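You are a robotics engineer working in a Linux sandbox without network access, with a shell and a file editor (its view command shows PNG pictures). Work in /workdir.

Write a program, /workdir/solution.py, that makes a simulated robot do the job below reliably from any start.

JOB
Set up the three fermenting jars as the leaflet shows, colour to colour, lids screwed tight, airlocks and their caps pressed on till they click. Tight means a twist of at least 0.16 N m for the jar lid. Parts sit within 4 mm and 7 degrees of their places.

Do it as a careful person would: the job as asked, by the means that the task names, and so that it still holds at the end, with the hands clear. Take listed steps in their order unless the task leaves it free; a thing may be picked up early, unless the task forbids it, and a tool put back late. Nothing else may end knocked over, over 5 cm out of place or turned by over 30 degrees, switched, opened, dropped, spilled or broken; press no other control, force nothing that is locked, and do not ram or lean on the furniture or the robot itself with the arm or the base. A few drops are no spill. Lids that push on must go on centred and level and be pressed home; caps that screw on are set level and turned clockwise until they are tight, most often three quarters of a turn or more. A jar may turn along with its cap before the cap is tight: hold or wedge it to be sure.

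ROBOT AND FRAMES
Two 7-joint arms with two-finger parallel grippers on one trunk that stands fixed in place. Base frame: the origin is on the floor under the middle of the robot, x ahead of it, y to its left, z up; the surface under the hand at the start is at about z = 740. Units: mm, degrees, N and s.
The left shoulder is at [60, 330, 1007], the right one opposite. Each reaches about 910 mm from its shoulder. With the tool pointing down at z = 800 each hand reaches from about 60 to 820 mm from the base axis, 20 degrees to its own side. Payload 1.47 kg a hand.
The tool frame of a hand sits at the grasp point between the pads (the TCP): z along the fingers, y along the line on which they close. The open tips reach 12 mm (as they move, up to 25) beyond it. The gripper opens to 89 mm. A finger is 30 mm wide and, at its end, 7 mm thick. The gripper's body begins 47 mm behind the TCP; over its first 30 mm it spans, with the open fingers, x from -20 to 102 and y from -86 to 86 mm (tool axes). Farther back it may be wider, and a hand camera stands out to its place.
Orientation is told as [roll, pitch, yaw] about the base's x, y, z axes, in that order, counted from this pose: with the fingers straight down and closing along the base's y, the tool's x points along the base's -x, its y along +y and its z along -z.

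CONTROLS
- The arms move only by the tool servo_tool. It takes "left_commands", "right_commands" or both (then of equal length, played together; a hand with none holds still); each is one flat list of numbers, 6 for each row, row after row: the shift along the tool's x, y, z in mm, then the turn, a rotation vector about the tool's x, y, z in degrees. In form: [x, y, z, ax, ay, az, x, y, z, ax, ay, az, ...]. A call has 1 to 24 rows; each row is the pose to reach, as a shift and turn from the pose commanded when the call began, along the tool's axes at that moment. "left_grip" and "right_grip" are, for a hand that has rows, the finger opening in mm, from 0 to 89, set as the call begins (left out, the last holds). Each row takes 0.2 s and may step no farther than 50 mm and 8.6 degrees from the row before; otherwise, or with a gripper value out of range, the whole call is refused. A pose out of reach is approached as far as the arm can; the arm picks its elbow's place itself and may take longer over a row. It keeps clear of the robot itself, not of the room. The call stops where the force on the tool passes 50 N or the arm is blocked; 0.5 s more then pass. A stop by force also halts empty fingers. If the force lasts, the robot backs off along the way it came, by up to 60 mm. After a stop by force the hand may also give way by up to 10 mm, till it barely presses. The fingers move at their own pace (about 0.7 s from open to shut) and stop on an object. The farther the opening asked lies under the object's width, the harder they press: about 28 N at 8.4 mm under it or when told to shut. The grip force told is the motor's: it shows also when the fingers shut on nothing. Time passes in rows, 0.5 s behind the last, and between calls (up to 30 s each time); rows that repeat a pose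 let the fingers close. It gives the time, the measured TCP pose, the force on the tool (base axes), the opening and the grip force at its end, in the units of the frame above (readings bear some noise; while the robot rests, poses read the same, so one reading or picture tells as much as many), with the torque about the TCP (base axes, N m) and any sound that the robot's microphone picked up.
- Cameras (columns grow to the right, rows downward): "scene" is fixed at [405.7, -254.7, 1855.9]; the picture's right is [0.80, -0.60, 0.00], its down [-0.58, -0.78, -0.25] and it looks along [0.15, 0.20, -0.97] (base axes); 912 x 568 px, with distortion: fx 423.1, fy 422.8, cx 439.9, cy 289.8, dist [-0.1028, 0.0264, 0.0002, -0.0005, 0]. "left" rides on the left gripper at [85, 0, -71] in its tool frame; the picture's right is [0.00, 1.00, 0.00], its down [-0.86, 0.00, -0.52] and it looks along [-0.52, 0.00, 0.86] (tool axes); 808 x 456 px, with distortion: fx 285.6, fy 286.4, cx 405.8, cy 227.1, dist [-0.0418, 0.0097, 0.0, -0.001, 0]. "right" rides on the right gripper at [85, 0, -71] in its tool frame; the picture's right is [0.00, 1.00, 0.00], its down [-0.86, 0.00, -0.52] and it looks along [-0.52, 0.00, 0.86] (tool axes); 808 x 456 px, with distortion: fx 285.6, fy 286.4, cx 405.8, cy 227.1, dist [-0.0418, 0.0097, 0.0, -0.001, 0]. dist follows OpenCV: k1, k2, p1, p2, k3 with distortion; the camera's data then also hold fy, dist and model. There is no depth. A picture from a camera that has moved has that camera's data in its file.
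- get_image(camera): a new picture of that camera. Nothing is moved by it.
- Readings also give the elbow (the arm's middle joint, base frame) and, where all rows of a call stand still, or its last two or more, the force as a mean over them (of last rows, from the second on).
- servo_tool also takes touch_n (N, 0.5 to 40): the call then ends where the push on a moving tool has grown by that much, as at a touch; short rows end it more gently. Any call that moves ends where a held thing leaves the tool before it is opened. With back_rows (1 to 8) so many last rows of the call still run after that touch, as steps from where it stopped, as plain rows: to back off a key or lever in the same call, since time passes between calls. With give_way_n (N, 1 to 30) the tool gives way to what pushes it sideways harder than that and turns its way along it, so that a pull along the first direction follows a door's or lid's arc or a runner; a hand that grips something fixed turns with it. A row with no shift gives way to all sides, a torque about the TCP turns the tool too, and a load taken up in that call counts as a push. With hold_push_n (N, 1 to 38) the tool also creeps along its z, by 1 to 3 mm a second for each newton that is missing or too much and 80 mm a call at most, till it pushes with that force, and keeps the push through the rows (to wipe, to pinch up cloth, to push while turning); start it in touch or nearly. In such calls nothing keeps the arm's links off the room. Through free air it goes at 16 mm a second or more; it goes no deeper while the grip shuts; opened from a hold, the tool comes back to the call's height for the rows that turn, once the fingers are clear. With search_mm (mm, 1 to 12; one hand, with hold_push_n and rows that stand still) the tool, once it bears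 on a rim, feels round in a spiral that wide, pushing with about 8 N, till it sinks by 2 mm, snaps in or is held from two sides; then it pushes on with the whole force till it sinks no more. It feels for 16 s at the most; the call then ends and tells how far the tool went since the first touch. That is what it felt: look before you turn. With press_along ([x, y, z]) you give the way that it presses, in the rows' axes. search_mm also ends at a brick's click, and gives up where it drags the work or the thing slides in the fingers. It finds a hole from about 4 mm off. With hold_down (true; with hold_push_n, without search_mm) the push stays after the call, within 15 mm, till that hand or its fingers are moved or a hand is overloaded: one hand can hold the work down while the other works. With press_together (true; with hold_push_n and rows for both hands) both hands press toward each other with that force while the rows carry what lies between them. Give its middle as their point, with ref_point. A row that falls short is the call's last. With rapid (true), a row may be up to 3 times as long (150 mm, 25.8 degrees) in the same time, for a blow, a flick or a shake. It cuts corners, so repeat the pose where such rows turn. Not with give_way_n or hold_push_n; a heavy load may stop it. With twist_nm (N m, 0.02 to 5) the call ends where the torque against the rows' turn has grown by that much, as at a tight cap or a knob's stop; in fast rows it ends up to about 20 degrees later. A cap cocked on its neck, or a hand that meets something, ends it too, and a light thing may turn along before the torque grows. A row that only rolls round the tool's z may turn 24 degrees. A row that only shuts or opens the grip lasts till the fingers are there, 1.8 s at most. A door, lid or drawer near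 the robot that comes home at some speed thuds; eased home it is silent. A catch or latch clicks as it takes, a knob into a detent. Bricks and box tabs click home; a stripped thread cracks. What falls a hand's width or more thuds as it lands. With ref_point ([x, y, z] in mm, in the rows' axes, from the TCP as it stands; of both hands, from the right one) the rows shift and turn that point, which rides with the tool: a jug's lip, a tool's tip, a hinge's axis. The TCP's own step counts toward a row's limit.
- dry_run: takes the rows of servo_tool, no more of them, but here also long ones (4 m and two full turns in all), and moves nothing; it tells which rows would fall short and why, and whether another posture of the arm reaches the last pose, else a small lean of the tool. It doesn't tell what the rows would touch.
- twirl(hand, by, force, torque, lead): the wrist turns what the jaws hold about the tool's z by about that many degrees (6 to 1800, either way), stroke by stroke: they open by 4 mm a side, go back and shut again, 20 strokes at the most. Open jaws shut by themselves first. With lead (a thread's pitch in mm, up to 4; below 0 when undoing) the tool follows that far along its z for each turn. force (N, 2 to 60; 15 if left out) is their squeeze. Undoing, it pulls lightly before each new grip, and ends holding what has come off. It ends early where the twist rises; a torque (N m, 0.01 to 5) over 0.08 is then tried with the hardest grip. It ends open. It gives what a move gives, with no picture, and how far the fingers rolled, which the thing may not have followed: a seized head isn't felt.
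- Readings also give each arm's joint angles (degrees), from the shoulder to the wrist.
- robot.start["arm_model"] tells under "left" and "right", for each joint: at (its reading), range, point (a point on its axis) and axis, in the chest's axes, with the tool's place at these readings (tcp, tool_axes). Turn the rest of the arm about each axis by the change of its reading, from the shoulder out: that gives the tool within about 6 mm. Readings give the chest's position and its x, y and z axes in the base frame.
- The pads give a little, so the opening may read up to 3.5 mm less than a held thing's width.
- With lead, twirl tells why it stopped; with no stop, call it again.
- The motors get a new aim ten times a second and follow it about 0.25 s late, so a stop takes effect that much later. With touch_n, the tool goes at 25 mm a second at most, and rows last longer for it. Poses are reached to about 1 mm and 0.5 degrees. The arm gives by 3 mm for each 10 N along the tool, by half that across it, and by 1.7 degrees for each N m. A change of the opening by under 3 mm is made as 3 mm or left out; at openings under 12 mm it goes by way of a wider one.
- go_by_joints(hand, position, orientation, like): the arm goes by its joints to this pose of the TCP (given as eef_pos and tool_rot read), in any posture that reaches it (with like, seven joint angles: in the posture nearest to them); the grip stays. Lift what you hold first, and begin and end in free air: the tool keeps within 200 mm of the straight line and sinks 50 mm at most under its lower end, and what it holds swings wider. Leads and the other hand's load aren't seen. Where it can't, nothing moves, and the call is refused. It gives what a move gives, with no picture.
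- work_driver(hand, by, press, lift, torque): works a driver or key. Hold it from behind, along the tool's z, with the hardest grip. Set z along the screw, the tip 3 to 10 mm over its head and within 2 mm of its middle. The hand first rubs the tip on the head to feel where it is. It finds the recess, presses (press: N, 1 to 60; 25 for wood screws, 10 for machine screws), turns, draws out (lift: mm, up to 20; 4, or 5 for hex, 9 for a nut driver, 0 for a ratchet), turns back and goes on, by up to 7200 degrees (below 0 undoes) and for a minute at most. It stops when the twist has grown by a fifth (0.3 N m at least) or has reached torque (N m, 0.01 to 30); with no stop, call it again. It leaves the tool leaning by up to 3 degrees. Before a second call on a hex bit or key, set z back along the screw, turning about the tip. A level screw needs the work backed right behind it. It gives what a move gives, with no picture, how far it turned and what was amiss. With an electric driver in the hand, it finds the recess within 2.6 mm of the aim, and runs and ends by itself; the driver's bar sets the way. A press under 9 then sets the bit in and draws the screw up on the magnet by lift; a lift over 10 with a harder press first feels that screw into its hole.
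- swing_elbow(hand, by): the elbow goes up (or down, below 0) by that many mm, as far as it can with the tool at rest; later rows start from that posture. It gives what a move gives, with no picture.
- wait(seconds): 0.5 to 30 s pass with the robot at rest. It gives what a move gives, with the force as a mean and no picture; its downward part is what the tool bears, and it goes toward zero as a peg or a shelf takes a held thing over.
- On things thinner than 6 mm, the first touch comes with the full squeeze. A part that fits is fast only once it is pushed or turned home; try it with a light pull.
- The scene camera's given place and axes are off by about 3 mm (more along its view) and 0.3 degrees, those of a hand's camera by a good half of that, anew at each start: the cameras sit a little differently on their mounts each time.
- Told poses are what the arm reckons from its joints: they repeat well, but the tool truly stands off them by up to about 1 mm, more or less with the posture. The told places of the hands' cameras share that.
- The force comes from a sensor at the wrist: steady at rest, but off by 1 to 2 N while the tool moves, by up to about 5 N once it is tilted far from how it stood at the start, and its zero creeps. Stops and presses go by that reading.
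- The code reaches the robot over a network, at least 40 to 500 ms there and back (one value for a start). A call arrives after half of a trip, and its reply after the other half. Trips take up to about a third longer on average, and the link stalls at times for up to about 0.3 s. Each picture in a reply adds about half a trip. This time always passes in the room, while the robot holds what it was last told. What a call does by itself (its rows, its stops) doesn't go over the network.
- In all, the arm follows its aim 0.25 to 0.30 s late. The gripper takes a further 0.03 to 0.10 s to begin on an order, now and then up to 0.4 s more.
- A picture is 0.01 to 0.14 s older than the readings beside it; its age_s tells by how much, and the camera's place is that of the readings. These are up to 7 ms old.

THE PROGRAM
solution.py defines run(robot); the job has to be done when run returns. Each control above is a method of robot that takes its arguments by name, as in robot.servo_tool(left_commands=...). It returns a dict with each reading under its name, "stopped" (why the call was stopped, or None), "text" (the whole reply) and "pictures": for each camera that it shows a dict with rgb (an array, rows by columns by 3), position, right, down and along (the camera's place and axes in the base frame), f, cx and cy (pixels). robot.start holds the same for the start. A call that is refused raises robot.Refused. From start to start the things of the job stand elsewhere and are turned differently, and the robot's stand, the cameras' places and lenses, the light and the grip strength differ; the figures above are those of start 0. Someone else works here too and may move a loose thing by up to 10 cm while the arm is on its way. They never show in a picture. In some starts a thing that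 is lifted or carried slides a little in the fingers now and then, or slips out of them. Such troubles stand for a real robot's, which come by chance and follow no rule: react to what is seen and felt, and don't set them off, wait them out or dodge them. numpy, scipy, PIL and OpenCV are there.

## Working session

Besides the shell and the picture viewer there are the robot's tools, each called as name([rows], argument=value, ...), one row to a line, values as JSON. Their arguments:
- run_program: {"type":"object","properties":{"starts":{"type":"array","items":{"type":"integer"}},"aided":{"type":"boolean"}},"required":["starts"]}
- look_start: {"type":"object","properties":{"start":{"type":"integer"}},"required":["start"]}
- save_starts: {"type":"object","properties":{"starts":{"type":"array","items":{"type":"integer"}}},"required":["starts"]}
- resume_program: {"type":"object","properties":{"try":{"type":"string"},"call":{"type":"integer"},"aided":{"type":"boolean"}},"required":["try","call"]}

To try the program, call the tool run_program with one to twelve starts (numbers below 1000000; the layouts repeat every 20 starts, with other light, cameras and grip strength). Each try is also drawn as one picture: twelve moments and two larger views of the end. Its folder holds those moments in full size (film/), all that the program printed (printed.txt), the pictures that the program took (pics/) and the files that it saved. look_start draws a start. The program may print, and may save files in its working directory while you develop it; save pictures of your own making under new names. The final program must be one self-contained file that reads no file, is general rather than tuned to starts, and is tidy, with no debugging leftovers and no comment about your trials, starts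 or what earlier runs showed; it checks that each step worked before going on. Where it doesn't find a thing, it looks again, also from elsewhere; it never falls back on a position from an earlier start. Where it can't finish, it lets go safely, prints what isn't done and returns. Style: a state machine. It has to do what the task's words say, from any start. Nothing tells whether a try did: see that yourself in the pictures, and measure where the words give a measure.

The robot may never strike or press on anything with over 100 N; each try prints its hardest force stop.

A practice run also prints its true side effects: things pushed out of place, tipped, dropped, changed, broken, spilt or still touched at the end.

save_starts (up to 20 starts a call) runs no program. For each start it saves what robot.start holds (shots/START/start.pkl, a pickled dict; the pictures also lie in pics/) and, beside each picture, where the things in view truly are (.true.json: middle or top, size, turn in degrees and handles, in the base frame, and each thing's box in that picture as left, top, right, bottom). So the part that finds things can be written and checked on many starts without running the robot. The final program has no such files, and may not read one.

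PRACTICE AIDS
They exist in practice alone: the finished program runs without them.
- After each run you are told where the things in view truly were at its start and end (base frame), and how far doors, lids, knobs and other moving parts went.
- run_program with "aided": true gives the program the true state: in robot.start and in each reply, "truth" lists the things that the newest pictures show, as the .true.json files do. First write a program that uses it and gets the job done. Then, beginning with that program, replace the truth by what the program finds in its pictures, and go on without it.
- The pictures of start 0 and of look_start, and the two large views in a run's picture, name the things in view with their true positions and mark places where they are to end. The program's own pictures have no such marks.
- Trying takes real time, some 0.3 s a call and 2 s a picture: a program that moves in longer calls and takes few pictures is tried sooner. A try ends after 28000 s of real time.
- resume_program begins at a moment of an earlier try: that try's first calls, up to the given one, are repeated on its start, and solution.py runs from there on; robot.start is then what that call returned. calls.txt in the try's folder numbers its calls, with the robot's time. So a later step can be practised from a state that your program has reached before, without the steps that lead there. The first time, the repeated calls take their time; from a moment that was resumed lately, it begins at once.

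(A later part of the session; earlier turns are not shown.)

```bash
cd /workdir; grep -c . runs/012_start0/printed.txt; grep -v "^   [0-9]" runs/012_start0/printed.txt | cut -c1-210 | head -150
```

```text
388
      straighten [  38.  -10.  -18.  123.   -3.   67. -158.] -> l [ 480.2  279.7 1070.1] yaw -180 lean 0 o 88.7 j [5, -11, 2, 112, 0, 79, 7]
      elbow [  80.  -34.  -44.  116.  -23.   90. -139.] -> [  56.  -26.  -30.  117.  -12.   86. -150.]
      straighten [  80.  -34.  -44.  116.  -23.   90. -139.] -> r [ 480.5 -279.9 1069.9] yaw 180 lean 0 o 88.7 j [4, -11, 2, 112, 0, 79, 6]
      seek stand [620. -49.] 0.67
      seek rack [ 725. -353.] 0.49; cabbage jar [674. 200.] 0.29; beetroot jar [692. 444.] 0.38; carrot jar -; weight [559. 292.] 0.67; weight [445.  95.] 0.66; weight [430. -21.] 0.57; green lid [503. 181.] 0.
      seek carrot jar [757.  -3.] 0.42; orange airlock [ 717. -532.] 0.26
table [ 226. 1062. -692.  592.] cameras [[0.69, 1.16, -0.44, -0.08, 0.03, -0.08], [0.49, 1.82, 0.05, -0.08, -0.03, 0.04]] missing []
== 110 cpu 15 cabbage jar at [673.7 201.9 778. ] -> stand: left grip 0 cost 0.0 leans [0, 0] psi [-45, 19]
      x17 measure cabbage jar True 0.40 moved [ 0.  -0.3  0. ] [-0.  0.  0.] true-est [ 0.3  0.4 -0. ]
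      lower 5 from [-0.3  0.5 39.9] to [ 0.4 -0.5 -0.6] touch False  F [ 0.   0.1 -0.7] M [-0.01, -0.02, -0.01] o 68.7
      x18 in hand cabbage jar [-1.4  0.4 -0.1  0.3 -0.5 -0.1] score 0.40 true-est [ 0.3 -0.2  0. ]
      x18 measure stand True 0.65 moved [0.4 0.1 0. ] [0. 0. 0.] true-est [-0.2  0.6  0.1]
      lower 6 from [ 0.2 -0.5 28.5] to [0.1 0.1 5.1] touch True part-goal [0.1 0.1 0.1] F [-0.4  0.1 -2.3] M [-0.01, -0.05, -0.01] o 56.0
      x19 measure stand True 0.70 moved [ 0.1  0.2 -0. ] [0. 0. 0.] true-est [-0.3  0.4  0.1]
== 136 cpu 16 beetroot jar at [692.1 443.6 778. ] -> stand: left grip 0 cost 0.2 leans [0, 0] psi [15, -65]
      x20 measure beetroot jar True 0.32 moved [-0.2  0.5 -0. ] [-0.  -0.   0.3] true-est [-0.9  1.8  0. ]
      lower 5 from [ 0.5 -0.2 40. ] to [-0.3  0.6 -0.2] touch False  F [-0.4  0.4  0. ] M [-0.04, -0.08, -0.01] o 69.6
      x21 in hand beetroot jar [ 0.1 -0.2 -0.1 -0.3 -0.1  0.2] score 0.30 true-est [-0.2  0.2  0.1]
      x21 measure stand True 0.39 moved [-0.5 -0.2  0. ] [0. 0. 0.] true-est [0.1 0.6 0.1]
      lower 6 from [ 0.8  0.4 27.8] to [-0.  -0.2  5. ] touch True part-goal [ 0.1 -0.1  0. ] F [ 0.  0. -2.] M [0.03, -0.05, -0.02] o 56.0
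      x22 measure stand True 0.62 moved [-0.1 -0.4  0. ] [0. 0. 0.] true-est [0.2 1.  0.1]
== 161 cpu 16 carrot jar at [757.4  -1.8 778. ] -> stand: left grip 1 cost 1.1 leans [15, 15] psi [-18, -64]
      x23 measure carrot jar True 0.45 moved [ 0.1 -0.   0. ] [-0.  -0.   0.4] true-est [0.4 0.8 0. ]
      x23 measure stand True 0.55 moved [ 0.6  0.8 -0. ] [ 0.   0.  -0.2] true-est [-0.4  0.2  0.1]
      lower 5 from [ 0.   0.2 39.7] to [-0.2 -0.5 -0.4] touch False  F [ 0.   0.1 -0.5] M [-0.02, -0.04, -0.03] o 69.6
      x24 in hand carrot jar [ 0.1 -0.1 -0.2  0.1 -0.1  0.1] score 0.34 true-est [ 0.4  0.6 -0.7]
      x24 measure stand True 0.40 moved [-0.4 -0.3 -0. ] [ 0.  -0.   0.2] true-est [0.  0.5 0.1]
      lower 6 from [ 0.4 -0.3 28.7] to [ 0.1 -0.2  5.4] touch True part-goal [ 0.4 -0.   0.4] F [-0.3  0.  -2. ] M [0.0, -0.07, -0.01] o 56.0
      x25 measure stand True 0.63 moved [ 0.1 -0.6  0. ] [ 0.   0.  -0.1] true-est [-0.1  1.1  0.1]
== 185 cpu 17 weight at [444.8  95.  752.6] -> cabbage jar: left grip 0 cost 0.0 leans [0, 0] psi [1, 4]
      x26 measure weight True 0.61 moved [ 0.2  0.4 -0. ] [0. 0. 0.] true-est [-0.   0.6 -0.6]
      lower 5 from [ 0.4  0.2 40.2] to [ 0.3  0.6 -0.6] touch False  F [-0.5  0.2 -0.2] M [-0.01, -0.08, -0.01] o 27.5
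      x27 in hand weight [-0.2 -0.1 -0.7  0.  -3.2  0. ] score 0.35 true-est [-0.6  0.5 -0.8]
      x27 measure stand True 0.39 moved [ 0.5  0.7 -0. ] [ 0.  0. -0.] true-est [-0.5  0.4  0.1]
      x27 measure cabbage jar True 0.40 moved [ 0.4 -0.4  0.1] [-0.  -0.  -0.4] true-est [-0.5  0.5 -0.2]
      lower 4 from [ 0.2  0.1 38.2] to [ 0.3 -0.  14.6] touch True part-goal [ 0.3 -0.2 10.2] F [-0.8  0.2 -1. ] M [-0.01, -0.13, -0.01] o 13.9
      x28 measure stand True 0.38 moved [-0.2  0.2 -0. ] [ 0.  0. -0.] true-est [-0.3  0.2  0.1]
      x28 measure cabbage jar True 0.43 moved [ 0.  -0.5  0.2] [-0.  -0.   0.4] true-est [-0.3  0.7 -0.4]
== 208 cpu 18 weight at [429.8 -23.2 752.6] -> beetroot jar: right grip 0 cost 0.0 leans [0, 0] psi [5, -20]
      x29 measure weight True 0.55 moved [0.4 0.2 0. ] [0. 0. 0.] true-est [-0.1 -0.  -0.6]
      lower 5 from [-0.2 -1.1 40.5] to [ 0.3  0.5 -0.3] touch False  F [-0.2  0.   0.4] M [0.01, -0.04, 0.0] o 28.1
      x30 in hand weight [-0.7 -0.4 -0.5  0.  -1.3  0. ] score 0.24 true-est [0.  0.8 0.1]
      x30 measure stand True 0.38 moved [ 0.5 -0.  -0. ] [ 0.  0. -0.] true-est [-0.9  0.2  0.1]
      x30 measure beetroot jar True 0.33 moved [-0.4 -0.5  0.3] [ 0.  -0.   0.5] true-est [-0.3 -0.6 -0.3]
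      lower 4 from [-0.2  0.4 37.5] to [ 0.5 -0.1 16.3] touch True part-goal [ 0.6 -0.1 11.9] F [-0.9  0.2  1.1] M [-0.06, 0.03, 0.01] o 13.9
      x31 measure stand True 0.36 moved [ 0.1 -0.  -0. ] [0. 0. 0.] true-est [-0.9  0.2  0.1]
      x31 measure beetroot jar True 0.34 moved [-0.1 -0.1 -0.2] [ 0.  -0.   0.1] true-est [-0.3 -0.4 -0. ]
== 235 cpu 18 weight at [558.2 293.7 752.6] -> carrot jar: left grip 1 cost 0.7 leans [15, 15] psi [5, 1]
      x32 measure weight True 0.63 moved [-0.1 -0.4 -0. ] [ 0.  0. -0.] true-est [-0.1 -0.3 -0.6]
      lower 5 from [ 0.1 -0.2 39.8] to [ 0.   0.1 -0. ] touch False  F [-0.4  0.5 -0.2] M [-0.06, -0.07, -0.04] o 27.5
      x33 in hand weight [-0.8  0.1  2.   0.   0.7  0. ] score 0.38 true-est [ 0.7 -0.9  2.5]
      x33 measure stand True 0.42 moved [-0.6 -0.2 -0. ] [ 0.  0. -0.] true-est [-0.3  0.4  0.1]
      x33 measure carrot jar True 0.32 moved [ 0.2 -0.2  0.2] [-0.  -0.  -0.5] true-est [ 0.4  0.5 -0.1]
      lower 4 from [-0.   0.3 37.7] to [ 0.5 -0.2  8.4] touch True part-goal [ 0.4 -0.3  4. ] F [-0.7  0.9  0.3] M [-0.08, -0.06, -0.04] o 13.9
      x34 measure stand True 0.31 moved [-0.2 -0.3 -0. ] [-0.   0.  -0.1] true-est [-0.1  0.8  0.1]
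      x34 measure carrot jar True 0.29 moved [ 0.2 -0.1 -0.1] [ 0.  -0.  -0.3] true-est [-0.4  1.  -0.1]
== 263 cpu 19 green lid at [502.1 182.7 751.3] -> cabbage jar: left grip 0 cost 0.1 leans [0, 0] psi [3, -41]
      x35 measure green lid True 0.57 moved [ 0.  -0.1  0. ] [-0.  0.  0.] true-est [-0.1  0.3 -0.3]
      lower 5 from [ 0.7 -0.1 39.9] to [-0.   0.2  0.4] touch False  F [-0.5  0.2 -0.5] M [0.0, -0.08, -0.01] o 66.1
      x36 in hand green lid [ 0.6 -0.2 -0.5  0.1  0.5 -0. ] score 0.53 true-est [ 0.   0.6 -0.1]
      x36 measure stand True 0.31 moved [0.3 0.5 0. ] [-0.  0. -0.] true-est [-0.4  0.3  0.1]
      x36 measure cabbage jar True 0.29 moved [-0.4 -0.2 -0.2] [-0.  -0.  -0.4] true-est [-0.1  1.  -0.2]
      lower 5 from [-0.1  0.3 22.1] to [-0.1  0.7 10.9] touch True part-goal [-0.2  0.8  6.2] F [-0.6  0.7 -0.1] M [-0.08, -0.07, -0.02] o 51.6
      x37 measure stand True 0.43 moved [-0.   0.3 -0. ] [0.  0.  0.1] true-est [-0.3 -0.   0.1]
      x37 measure green lid True 0.51 moved [-0.2  1.  -0.4] [-0. -0.  0.] true-est [ 0.2  0.7 -0.7]
      lower 5 from [-0.3  0.  25.8] to [ 0.  -0.6 -0.2] touch False  F [-0.4  0.4 -0.4] M [-0.03, -0.06, -0.01] o 60.9
      * ['fingers rolled: 434.0', 'strokes: 5', 'stopped: the twist at the wrist rose to the torque asked for']
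      x38 measure stand True 0.38 moved [-0.3 -0.4  0. ] [-0.   0.  -0.1] true-est [-0.1  0.4  0.1]
      x38 measure cabbage jar True 0.29 moved [-0.2  0.  -0.5] [0.  0.  1.2] true-est [-0.7  1.1  0.3]
== 331 cpu 19 purple lid at [825.2 307.5 751.3] -> beetroot jar: left grip 1 cost 0.8 leans [15, 15] psi [2, -38]
      x39 measure purple lid True 0.57 moved [-0.3 -1.1  0. ] [-0.  0.  0.] true-est [ 0.1  0.6 -0.3]
      lower 5 from [-0.3  0.2 40.6] to [ 0.2 -0.7 -0.2] touch False  F [-0.3  0.6 -0.6] M [-0.06, -0.07, -0.03] o 65.2
      x40 in hand purple lid [ 0.4 -0.3 -0.8  0.1  0.4  0. ] score 0.49 true-est [ 0.  -0.1 -0.7]
      x40 measure stand True 0.27 moved [0.2 0.6 0. ] [0.  0.  0.2] true-est [-0.3 -0.2  0.1]
      x40 measure beetroot jar True 0.42 moved [ 0.3 -0.3  0.3] [-0.  -0.  -0.1] true-est [ 0.1 -0.5 -0.3]
      lower 5 from [ 0.1  0.4 22.6] to [ 0.1 -0.1 10.6] touch True part-goal [0.1 0.  5.9] F [-0.3  1.  -0.3] M [-0.14, -0.06, -0.02] o 51.6
      x41 measure stand True 0.38 moved [-0.1 -0.5 -0. ] [ 0.   0.  -0.1] true-est [-0.2  0.3  0.1]
      x41 measure purple lid True 0.52 moved [ 0.4  0.4 -0.1] [-0. -0. -0.] true-est [-0.2  0.7 -0.9]
      lower 5 from [ 0.2 -0.5 24.5] to [-0.   0.1  0.6] touch False  F [-0.4  0.5 -0.5] M [-0.04, -0.04, 0.0] o 60.9
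      * ['fingers rolled: 428.0', 'strokes: 5', 'stopped: the twist at the wrist rose to the torque asked for']
      x42 measure stand True 0.32 moved [-0.1 -0.2  0. ] [0.  0.  0.1] true-est [-0.1  0.5  0.1]
      x42 measure beetroot jar True 0.35 moved [ 0.2 -0.4 -0.1] [ 0.   0.  -0.2] true-est [-0.   1.6 -0.2]
== 399 cpu 20 orange lid at [627.6 302.6 751.2] -> carrot jar: left grip 1 cost 0.8 leans [15, 15] psi [3, -17]
      x43 measure orange lid True 0.60 moved [-0.3 -0.1  0. ] [0. 0. 0.] true-est [ 147.7 -157.5   18.8]
      lower 5 from [-0.3  0.6 40. ] to [ 0.3 -0.1 -0.2] touch False  F [-0.9  0.7 -0.9] M [-0.06, -0.17, -0.04] o 64.7
      x44 in hand orange lid [ 0.4  0.3 -0.8  0.   0.3  0. ] score 0.40 true-est [ -0.7  -0.2 -38.1]
      x44 measure stand True 0.45 moved [ 0.2  0.  -0. ] [ 0.  0. -0.] true-est [-0.3  0.5  0.1]
      x44 measure carrot jar True 0.27 moved [-0.7  0.1 -0.4] [0.  0.  0.2] true-est [-0.1  0.6  0.4]
      lower 5 from [ 0.1  0.2 22.5] to [-0.6  0.1 11.6] touch True part-goal [-0.5  0.1  6.9] F [-0.8  0.7 -0.2] M [-0.1, -0.15, 0.01] o 51.9
      x45 measure stand True 0.39 moved [ 0.1 -0.1  0. ] [ 0.   0.  -0.1] true-est [-0.4  0.5  0.1]
      x45 measure orange lid True 0.50 moved [ 0.6  0.2 -0.3] [ 0. -0. -0.] true-est [ -0.7  -1.6 -21. ]
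      lower 5 from [ 0.   0.2 24.9] to [-0.2 -0.7  0.2] touch False  F [-0.6  0.   0.6] M [0.0, -0.08, 0.01] o 60.9
      * ['fingers rolled: 454.0', 'strokes: 5', 'stopped: the twist at the wrist rose to the torque asked for']
      x46 measure stand True 0.40 moved [0.1 0.5 0. ] [ 0.   0.  -0.4] true-est [-0.5  0.   0.1]
      x46 measure carrot jar True 0.36 moved [0.2 0.2 0.3] [-0. -0.  0.] true-est [-0.8 -0.1  0.1]
== 473 cpu 22 green airlock at [ 462.9 -119.9  757. ] -> green lid: left grip 3 cost 7.2 leans [0, 0] psi [-137, 6] VIA [414.5 189.9 757. ]
      x47 measure green airlock True 0.46 moved [-0.4 -0.2 -0. ] [ 0.   0.  -0.1] true-est [-0.6  0.   0. ]
      lower 5 from [-0.5 -0.  39.6] to [ 0.4 -0.1 -0.3] touch False  F [-0.4  0.5 -1. ] M [-0.04, -0.05, 0.0] o 47.3
      x48 in hand green airlock [ 1.3  0.3 -0.3  0.   0.1  0.2] score 0.46 true-est [-0.1  0.5 -0.4]
      lower 4 from [-0.6  0.  16. ] to [ 0.5 -0.4  6.2] touch True part-goal [-222.5  165.1  -71.9] F [-0.6  0.5 -0.9] M [-0.05, -0.06, 0.0] o 33.9
== 505 cpu 22 green airlock at [380.1 200.  757. ] -> green lid: right grip 0 cost 3.6 leans [45, 45] psi [-94, -85]
      x49 measure green airlock True 0.44 moved [ 0.  -2.4 -0. ] [ 0.   0.  -0.8] true-est [-0.1 -0.5  0. ]
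      lower 5 from [-0.1 -0.  40.8] to [ 0.2  0.3 -0.7] touch False  F [0.6 0.9 1.9] M [-0.04, 0.29, -0.09] o 48.1
      elbow [-19.  48.  64.  94. -21.  46. 100.] -> [ 1. 33. 35. 95. 12. 45. 79.]
      x50 in hand green airlock [ 1.4  0.3 -0.6 -0.1 -1.7  0.1] score 0.47 true-est [-0.   1.7  0.2]
      x50 measure stand True 0.23 moved [-0.2 -0.9 -0. ] [-0.   0.  -0.2] true-est [-0.3  0.9  0.1]
      x50 measure green lid True 0.50 moved [-0.5 -0.1  0.5] [-0. -0. -0.] true-est [-0.1  1.   0.6]
      lower 5 from [ 0.1  0.5 18.9] to [0.3 0.5 6.1] touch True part-goal [0.3 0.5 1.4] F [-2.  -0.6  0.8] M [0.12, -0.22, -0.24] o 33.6
      lower 25 from [ 0.3  0.5 21. ] to [ 0.7  0.5 20.8] touch True part-goal [0.6 0.7 1.3] F [-1.9 -0.8  2. ] M [0.16, -0.21, -0.24] o 33.6
      * ['heard: snap']
      lower 38 from [ 0.7  0.5 20.8] to [ 0.5 -0.2 19.5] touch False part-goal [0.6 0.9 0.1] F [-5.7 -3.5 26.3] M [0.45, 0.39, -0.07] o 33.6
      x51 measure stand True 0.41 moved [-0.   1.1  0. ] [ 0.  -0.  -0.1] true-est [-0.3 -0.2  0.1]
      x51 measure green lid True 0.33 moved [ 0.6 -0.   0.5] [-0. -0. -0.] true-est [-0.9 -0.1  0.1]
== 547 cpu 23 purple airlock at [ 635.  -484.6  757. ] -> purple lid: right grip 5 cost 7.3 leans [15, 0] psi [15, -118] VIA [365.  132.7 757. ]
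      x52 measure purple airlock True 0.56 moved [ 0.1 -0.4 -0. ] [-0.  -0.  -0.1] true-est [29. 49. -2.]
      elbow [-38.  39.  24.  87.  -0.  60. -13.] -> [-36.  38.  21.  87.   2.  60. -14.]
      lower 5 from [-0.2  1.2 40.3] to [ 0.1 -0.8  0.3] touch False  F [-1.   0.   0.6] M [-0.02, -0.14, -0.04] o 47.6
      elbow [-35.  45.  19.  88.   1.  53. -15.] -> [-35.  45.  19.  88.   1.  53. -15.]
      x53 in hand purple airlock [ 0.1 -0.3 -0.9  0.   0.4  0.1] score 0.42 true-est [257.3 -75.   11.4]
      lower 4 from [ 0.   0.6 16.8] to [-0.2 -0.1  7. ] touch True part-goal [-260.7  183.8  -71.1] F [-0.3 -0.2  0.5] M [0.06, -0.06, -0.01] o 32.8
== 573 cpu 24 purple airlock at [380.  100.1 757. ] -> purple lid: right grip 0 cost 3.1 leans [45, 45] psi [83, -78]
      elbow [-26.  47.  71. 124. -27.  32.   0.] -> [  9.  20.  36. 124.  33.  34. -42.]
      x54 measure purple airlock True 0.43 moved [-1.3 -0.4 -0. ] [-0.  -0.   0.5] true-est [258.3 -75.7  33. ]
      lower 5 from [ 0.2  0.1 40. ] to [-0.2 -0.1 -0.4] touch False  F [-2.2 -0.3 -0.5] M [0.08, -0.24, -0.27] o 47.3
      x55 in hand purple airlock [ 1.1 -0.  -0.3 -0.1 -1.6  0.1] score 0.42 true-est [ -0.5   1.  -57.8]
      x55 measure stand True 0.22 moved [ 0.1 -1.5 -0. ] [-0.   0.   0.1] true-est [-0.3  1.3  0.1]
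      x55 measure purple lid True 0.49 moved [0.2 0.1 0.3] [-0. -0. -0.] true-est [-0.6  1.5 -0.4]
      lower 5 from [ 0.4  0.2 19.6] to [0.1 0.3 5.5] touch True part-goal [-0.1  0.3  0.9] F [-1.9 -0.2  0.4] M [0.18, -0.16, -0.22] o 33.1
      * ['heard: snap']
      lower 25 from [ 0.1  0.3 21. ] to [ 0.3  0.3 19.6] touch True part-goal [ 0.1  0.9 -0.4] F [-2.1  0.   1.4] M [0.47, -0.1, -0.25] o 33.1
      x56 measure stand True 0.49 moved [0.5 1.  0. ] [0.  0.  0.2] true-est [-0.8  0.3  0.1]
      x56 measure purple lid True 0.41 moved [-0.7  0.1  0.3] [ 0. -0. -0.] true-est [-0.4  0.4 -0.7]
== 610 cpu 25 orange airlock at [ 717.3 -531.9  757. ] -> orange lid: right grip 5 cost 6.6 leans [0, 0] psi [53, -118] VIA [365.  132.7 757. ]
      x57 measure orange airlock True 0.39 moved [-0.1  0.   0. ] [ 0.  -0.  -0.4] true-est [-53.2  95.8  -2. ]
      elbow [-23.  56.  14.  54. -12.  71. -49.] -> [-23.  56.  14.  54. -12.  71. -49.]
      lower 5 from [-0.3  0.8 40.2] to [ 0.3  0.2 -0.1] touch False  F [-0.5  0.4  0.4] M [-0.05, -0.08, 0.0] o 47.3
      elbow [-23.  60.  13.  57. -13.  64. -48.] -> [-23.  60.  13.  57. -13.  64. -48.]
      x58 in hand orange airlock [ 0.4 -0.  -0.9  0.   0.6  0. ] score 0.25 true-est [256.4 -76.   10.9]
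      lower 4 from [ 0.3 -0.7 15.8] to [-0.1  0.5  7.6] touch True part-goal [-248.7  259.5  -69.8] F [-0.2 -0.3  0.6] M [0.01, -0.05, -0.01] o 33.9
== 638 cpu 25 orange airlock at [380.  100.1 757. ] -> orange lid: right grip 0 cost 3.1 leans [45, 45] psi [83, -73]
      elbow [-27.  49.  71. 125. -23.  30. -19.] -> [ 10.  21.  33. 123.  40.  36. -63.]
      x59 measure orange airlock True 0.42 moved [ 1.9  1.9 -0. ] [-0.  -0.  -0.1] true-est [255.2 -78.   33. ]
      lower 5 from [-0.4 -0.2 39.7] to [0.6 0.8 0.6] touch False  F [-1.8 -0.8 -0.8] M [0.15, -0.19, -0.25] o 48.1
      x60 in hand orange airlock [ 0.1 -0.4 -0.1  0.3 -1.5 -0.3] score 0.36 true-est [ -0.5  -0.4 -73.5]
      x60 measure stand True 0.32 moved [-0.  -0.9  0. ] [ 0.  -0.  -0.1] true-est [-0.8  1.3  0.1]
      x60 measure orange lid True 0.49 moved [-0.1 -0.3  1.1] [-0. -0. -0.] true-est [ -0.3  -0.6 -15.5]
      lower 5 from [ 0.2  0.8 19.4] to [0.3 0.1 5.5] touch True part-goal [0.  0.3 0.9] F [-1.9 -0.4  0.9] M [0.11, -0.17, -0.21] o 33.6
      * ['heard: snap']
      lower 25 from [ 0.3  0.1 21. ] to [ 1.3  0.8 19.7] touch True part-goal [ 1.2  1.2 -0.3] F [-1.8  1.1  0.8] M [0.2, -0.29, -0.18] o 33.6
      x61 measure stand True 0.52 moved [-0.1  0.5  0. ] [ 0.  -0.   0.1] true-est [-0.8  0.8  0.1]
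```

View /workdir/runs/012_start0/film.png

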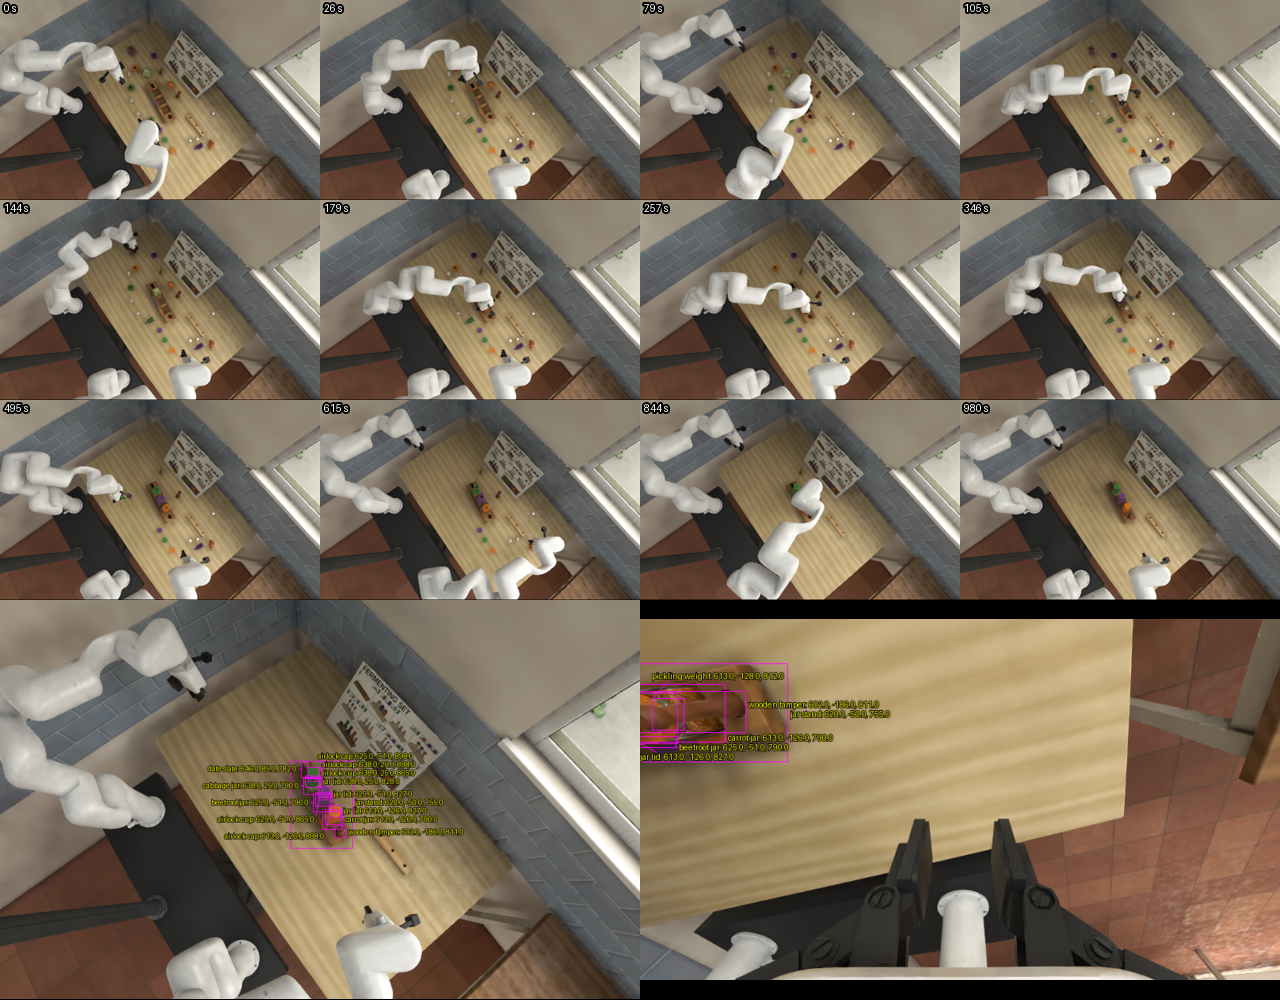

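```bash
cd /workdir; grep -v "^   [0-9]" runs/012_start0/printed.txt | cut -c1-200 | sed -n '151,270p' | grep -v "measure stand"; ls -la --time-style=full-iso runs/012_start0 | head -8;  ls -la --time-style=full-iso runs/012_start0/x094*; du -sh runs/012_start0; df -h /workdir | tail -1
```

```text
      x61 measure orange lid True 0.33 moved [-0.3  0.5  0.5] [-0. -0. -0.] true-est [ -0.2  -2.6 -16. ]
== 674 cpu 26 bell at [ 616.  -413.   755.1] -> green airlock: right grip 0 cost 0.3 leans [0, 0] psi [-21, 5]
      x62 measure bell True 0.53 moved [ 0.3 -0.1 -0. ] [ 0.  0. -0.] true-est [-0.3  0.2 -0.1]
      lower 5 from [ 0.1 -0.1 40.3] to [ 0.1 -0.2 -0.4] touch False  F [-0.2  0.1  0.4] M [-0.01, -0.03, 0.0] o 32.8
      x63 in hand bell [ 0.7  0.3 -1.4 -0.2 -1.8 -0. ] score 0.06 true-est [-1.3 -0.5 -1. ]
      x63 measure green airlock True 0.28 moved [0.8 0.5 0.5] [-0.  0.  0.] true-est [-0.9 -0.2 -1. ]
      lower 4 from [-0.6 -0.8 50.7] to [ 0.7  0.6 24.9] touch True part-goal [ 0.4  0.7 20.5] F [-0.4  0.4  0.7] M [-0.07, -0.02, -0.01] o 18.8
      x64 measure green airlock True 0.37 moved [0.1 0.2 0.3] [-0.  0.  0.] true-est [-1.4 -0.4 -1.3]
== 700 cpu 27 bell at [ 664.4 -436.3  755.1] -> purple airlock: right grip 0 cost 0.0 leans [0, 0] psi [10, -4]
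      x65 measure bell True 0.47 moved [ 0.1  0.2 -0. ] [ 0.  0. -0.] true-est [-0.5  0.1 -0.1]
      lower 5 from [-0.6  0.6 39.5] to [0.6 0.1 0.2] touch False  F [-0.3  0.4  0.6] M [-0.06, -0.04, 0.0] o 32.8
      x66 in hand bell [ 0.1 -0.1 -0.8  0.1 -2.1  0. ] score 0.07 true-est [-2.  -0.1 -0.8]
      x66 measure purple airlock True 0.32 moved [0.2 0.2 0.5] [-0.  0.  0.] true-est [ -0.8   0.1 -39. ]
      lower 4 from [-0.6 -0.1 50.9] to [ 0.4  0.7 24.4] touch True part-goal [ 0.2  0.5 20. ] F [-0.4  0.3  0.9] M [-0.06, -0.01, 0.0] o 18.8
      x67 measure purple airlock True 0.32 moved [0.2 0.1 0.4] [-0.  0.  0.] true-est [-2.   0.1 11.6]
== 725 cpu 28 bell at [ 882.7 -367.1  755.1] -> orange airlock: right grip 3 cost 1.5 leans [30, 30] psi [3, -19]
      x68 measure bell True 0.48 moved [-1.  -0.7 -0. ] [ 0.  0. -0.] true-est [ 0.3  0.9 -0.1]
      lower 5 from [-0.2  0.2 40. ] to [-0.2 -0.3 -0. ] touch False  F [0.2 1.6 1.7] M [-0.21, 0.17, -0.1] o 32.8
      x69 in hand bell [ 0.5  0.5  3.3 -0.  -8.1 -0. ] score 0.29 true-est [-1.8  0.4  3.4]
      x69 measure orange airlock False 0.16 moved [0. 0. 0.] [0. 0. 0.] true-est [  0.6  -2.7 -53.6]
      lower 4 from [ 0.1 -0.5 52. ] to [-0.1  0.3 22. ] touch True part-goal [-0.   0.1 17.7] F [0.4 1.5 2.2] M [-0.23, 0.23, -0.14] o 18.8
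      x70 measure orange airlock True 0.23 moved [-0.   0.1 -0.4] [ 0.  0. -0.] true-est [-1.8  0.1 12.8]
== 751 cpu 28 green cap at [ 471.1 -297.3  745.7] -> green airlock: right grip 0 cost 0.4 leans [0, 0] psi [40, 34]
      x71 measure green cap True 0.58 moved [ 0.7 -0.4 -0. ] [ 0.  0. -0.] true-est [-0.8 -0.3  0.3]
      lower 5 from [ 0.7  0.1 40.8] to [-0.1 -0.3  0.1] touch False  F [-0.1  0.8  0. ] M [-0.12, -0.01, 0.0] o 53.9
      x72 in hand green cap [-0.1  0.2  0.4 -0.1 -2.1 -0. ] score 0.37 true-est [-1.   0.7 -0.1]
      x72 measure green airlock False 0.20 moved [0. 0. 0.] [0. 0. 0.] true-est [-0.9 -0.4 -1.3]
      lower 12 from [-0.6 -0.8 20.5] to [1.  0.3 6.8] touch False part-goal [ 1.1  0.5 -0.2] F [-3.  -1.1  8.8] M [-0.16, 0.04, -0.01] o 39.1
      x73 measure green cap True 0.44 moved [ 0.1 -0.6 -0.2] [0. 0. 0.] true-est [0.2 1.1 0. ]
      lower 5 from [ 0.1  0.  14.1] to [ 0.3 -0.2  4.3] touch True  F [0.  1.  1.6] M [-0.17, 0.07, -0.03] o 15.9
      * ['heard: snap']
      lower 25 from [ 0.3 -0.2 21. ] to [ 1.6  0.6 19.6] touch False  F [-4.8 -3.2 22.9] M [-0.35, 0.38, -0.04] o 16.8
      x74 measure green airlock False 0.18 moved [0. 0. 0.] [0. 0. 0.] true-est [-0.   0.1 -1.3]
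== 789 cpu 29 purple cap at [ 484.4 -218.8  745.7] -> purple airlock: right grip 0 cost 0.2 leans [0, 0] psi [-14, 11]
      x75 measure purple cap True 0.60 moved [-0.4 -0.2  0. ] [0.  0.  0.1] true-est [129.   93.   44.2]
      lower 5 from [-0.2  1.  40.1] to [ 0.7 -0.3  0.1] touch False  F [-0.4  0.7  0.1] M [-0.1, -0.06, 0.0] o 53.1
      x76 in hand purple cap [-0.4  0.3 -0.1 -0.1 -0.7 -0. ] score 0.35 true-est [ -2.8   1.5 -42.4]
      x76 measure purple airlock False 0.08 moved [0. 0. 0.] [0. 0. 0.] true-est [-2.6  1.  11.6]
      lower 12 from [-0.2 -0.  21. ] to [ 0.  -0.3  8.3] touch True part-goal [ 0.1 -0.3  1.3] F [-0.4  0.5  1.1] M [-0.06, -0.04, -0.01] o 39.1
      x77 measure purple cap True 0.52 moved [-0.8 -0.1  0.5] [0. 0. 0.] true-est [ -1.7   1.2 -21.7]
      lower 5 from [ 0.3 -0.4 14.9] to [0.3 0.7 3.7] touch True  F [-0.5  0.2  0.7] M [-0.05, -0.06, 0.0] o 16.5
      * ['heard: snap']
      lower 25 from [ 0.3  0.7 21. ] to [ 0.6  0.4 19.8] touch True  F [-0.9  0.6  1.1] M [-0.04, 0.02, -0.01] o 16.5
      x78 measure purple airlock False 0.05 moved [0. 0. 0.] [0. 0. 0.] true-est [-1.7  1.  11.6]
== 823 cpu 30 orange cap at [ 471.3 -390.7  745.8] -> orange airlock: right grip 0 cost 0.2 leans [0, 0] psi [-7, 15]
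      x79 measure orange cap True 0.55 moved [-0.2  0.2  0. ] [0.  0.  0.1] true-est [141.9 264.5  44.2]
      lower 5 from [-0.3 -0.1 39.4] to [0.4 0.  0.4] touch False  F [-0.3  0.3  0. ] M [-0.05, -0.04, 0.0] o 53.1
      x80 in hand orange cap [-0.7  0.   0.2  0.1 -0.2  0. ] score 0.25 true-est [ -2.8   0.5 -41.2]
      x80 measure orange airlock True 0.37 moved [ 0.4 -0.2  0.1] [0. 0. 0.] true-est [-2.4  0.3 12.7]
      lower 12 from [-0.1 -1.1 20.5] to [ 1.7  0.8 11. ] touch True part-goal [1.8 0.8 4. ] F [-0.5  0.2  1.1] M [-0.04, -0.06, 0.0] o 38.9
      x81 measure orange cap True 0.58 moved [-0.  -0.2  1. ] [0. 0. 0.] true-est [ -2.5   0.8 -21.2]
      lower 5 from [-0.2 -0.5 14.3] to [1.2 0.3 4.1] touch True  F [-0.4  0.2  0.8] M [-0.03, -0.06, 0.0] o 15.9
      lower 25 from [ 1.2  0.3 21. ] to [ 1.3  0.7 21. ] touch True  F [-0.9 -0.2  2. ] M [-0.03, -0.03, -0.01] o 15.9
      * ['heard: snap']
      lower 38 from [ 1.3  0.7 21. ] to [ 1.   0.8 19.6] touch False  F [-5.6 -1.8 27. ] M [-0.2, 0.23, 0.0] o 16.8
      x82 measure orange airlock False 0.15 moved [0. 0. 0.] [0. 0. 0.] true-est [ 1.2  2.5 12.7]
== 863 cpu 31 slate at [775.2 145.  769.8] -> stand: left grip 2 cost 1.0 leans [15, 15] psi [-123, 97]
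      x83 measure slate True 0.50 moved [-0.2 -0.1  0. ] [ 0.   0.  -0.1] true-est [0.  0.1 0.2]
      lower 5 from [-0.6 -0.1 39.3] to [-0.4  0.2 -0.1] touch False  F [-0.3  0.1 -0.9] M [0.02, -0.07, 0.0] o 20.0
      x84 in hand slate [ 0.5  0.4 -1.7  0.2 -0.1  0.1] score 0.44 true-est [-0.7 -1.4 -2. ]
      lower 5 from [-0.3  0.5 30.7] to [ 0.9 -0.1 26.5] touch True part-goal [ 1.1 -0.4 21.8] F [-0.1  0.2 -0.4] M [-0.01, 0.01, 0.0] o 6.1
Trouble: the slate did not go in
      x85 in hand slate [ 0.5 -0.1 -1.5  0.  -0.7  0. ] score 0.45 true-est [-0.5 -2.3 -3.4]
      lower 5 from [-0.1  0.5 29.5] to [ 0.6  0.6 27.7] touch True part-goal [ 0.   1.2 23. ] F [-0.3  1.1 -0.3] M [0.03, -0.07, 0.02] o 6.1
Trouble: the slate did not go in
      x86 in hand slate [ 0.6 -0.1 -1.1 -0.  -0.4 -0. ] score 0.45 true-est [-0.2 -2.9 -3.9]
      lower 5 from [ 0.5 -0.9 29.7] to [ 0.1  0.1 29.2] touch True part-goal [ 0.  -1.7 24.6] F [-0.3  0.2 -0.9] M [-0.02, -0.07, 0.04] o 6.1
Trouble: the slate did not go in
      x87 in hand slate [ 0.1 -0.1 -0.7 -0.1 -0.4  0. ] score 0.46 true-est [-0.3 -3.7 -4.2]
      lower 5 from [ 0.9 -0.2 29.8] to [ 0.4  0.6 28.6] touch True part-goal [ 1.4  2.2 23.9] F [-0.2  0.7 -1.6] M [0.0, -0.02, 0.0] o 6.1
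Trouble: the slate did not go in
      x88 in hand slate [-0.   0.   0.2 -0.   0.2  0.1] score 0.47 true-est [-1.1 -3.9 -4.9]
      lower 5 from [ 0.2  0.3 30. ] to [ 1.1  0.2 29.6] touch True part-goal [-1.4 -0.2 24.9] F [-0.4  0.1 -0.9] M [-0.06, -0.06, 0.02] o 6.1
Trouble: the slate did not go in
      x89 in hand slate [ 0.1  0.1 -0.1 -0.1  0.2  0.1] score 0.46 true-est [-0.9 -3.1 -4.1]
      lower 5 from [ 0.1  0.  29.6] to [ 0.5 -0.3 29.7] touch True part-goal [ 2.3 -1.7 25. ] F [ 0.  -0.3 -0.7] M [-0.05, -0.05, 0.01] o 6.1
Trouble: the slate did not go in
      x90 in hand slate [-0.3  0.2  0.  -0.  -0.2  0.1] score 0.46 true-est [-1.1 -3.5 -4.5]
      lower 5 from [ 0.2 -0.2 30. ] to [ 0.5  0.3 11.7] touch True part-goal [-0.   2.7  7. ] F [ 0.   0.4 -0.8] M [-0.06, -0.03, 0.01] o 6.1
== 949 cpu 32 tamper at [753.  -96.  798.5] -> stand: right grip 1 cost 0.4 leans [15, 15] psi [-4, 56]
      x92 measure tamper True 0.44 moved [ 0.1 -0.3  0. ] [ 0. -0.  0.] true-est [-0.1  0.3  0.5]
      lower 5 from [-0.5 -0.1 38.9] to [ 0.3 -0.5  0. ] touch False  F [0.2 1.1 1.1] M [-0.17, 0.09, -0.02] o 38.0
      x93 in hand tamper [ 0.8  0.1 -1.   0.2 -0.   0. ] score 0.26 true-est [-0.2  0.5 -1.6]
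      lower 5 from [ 0.5  0.8 29.6] to [0.5 0.3 8.2] touch True part-goal [ 0.9 -0.   3.6] F [0.1 1.2 0.6] M [-0.13, -0.08, -0.03] o 24.1
total 40084
drwxr-xr-x  4 agent agent    4096 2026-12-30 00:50:23.144586100 +0000 .
drwxr-xr-x 23 agent agent    4096 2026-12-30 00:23:11.228508084 +0000 ..
-rw-r--r--  1 agent agent   10064 1970-01-01 00:00:00.000000000 +0000 calls.txt
drwxr-xr-x  2 agent agent    4096 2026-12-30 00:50:23.108586099 +0000 film
-rw-r--r--  1 agent agent 1678476 1970-01-01 00:00:00.000000000 +0000 film.png
drwxr-xr-x  2 agent agent   12288 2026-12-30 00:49:49.479704410 +0000 pics
-rw-r--r--  1 agent agent   39391 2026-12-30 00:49:53.540092001 +0000 printed.txt
-rw-r--r-- 1 agent agent 423479 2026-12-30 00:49:49.510239126 +0000 runs/012_start0/x094_verify.pkl
82M	runs/012_start0
/dev/vda        252G  2.2G   80G   3% /
```

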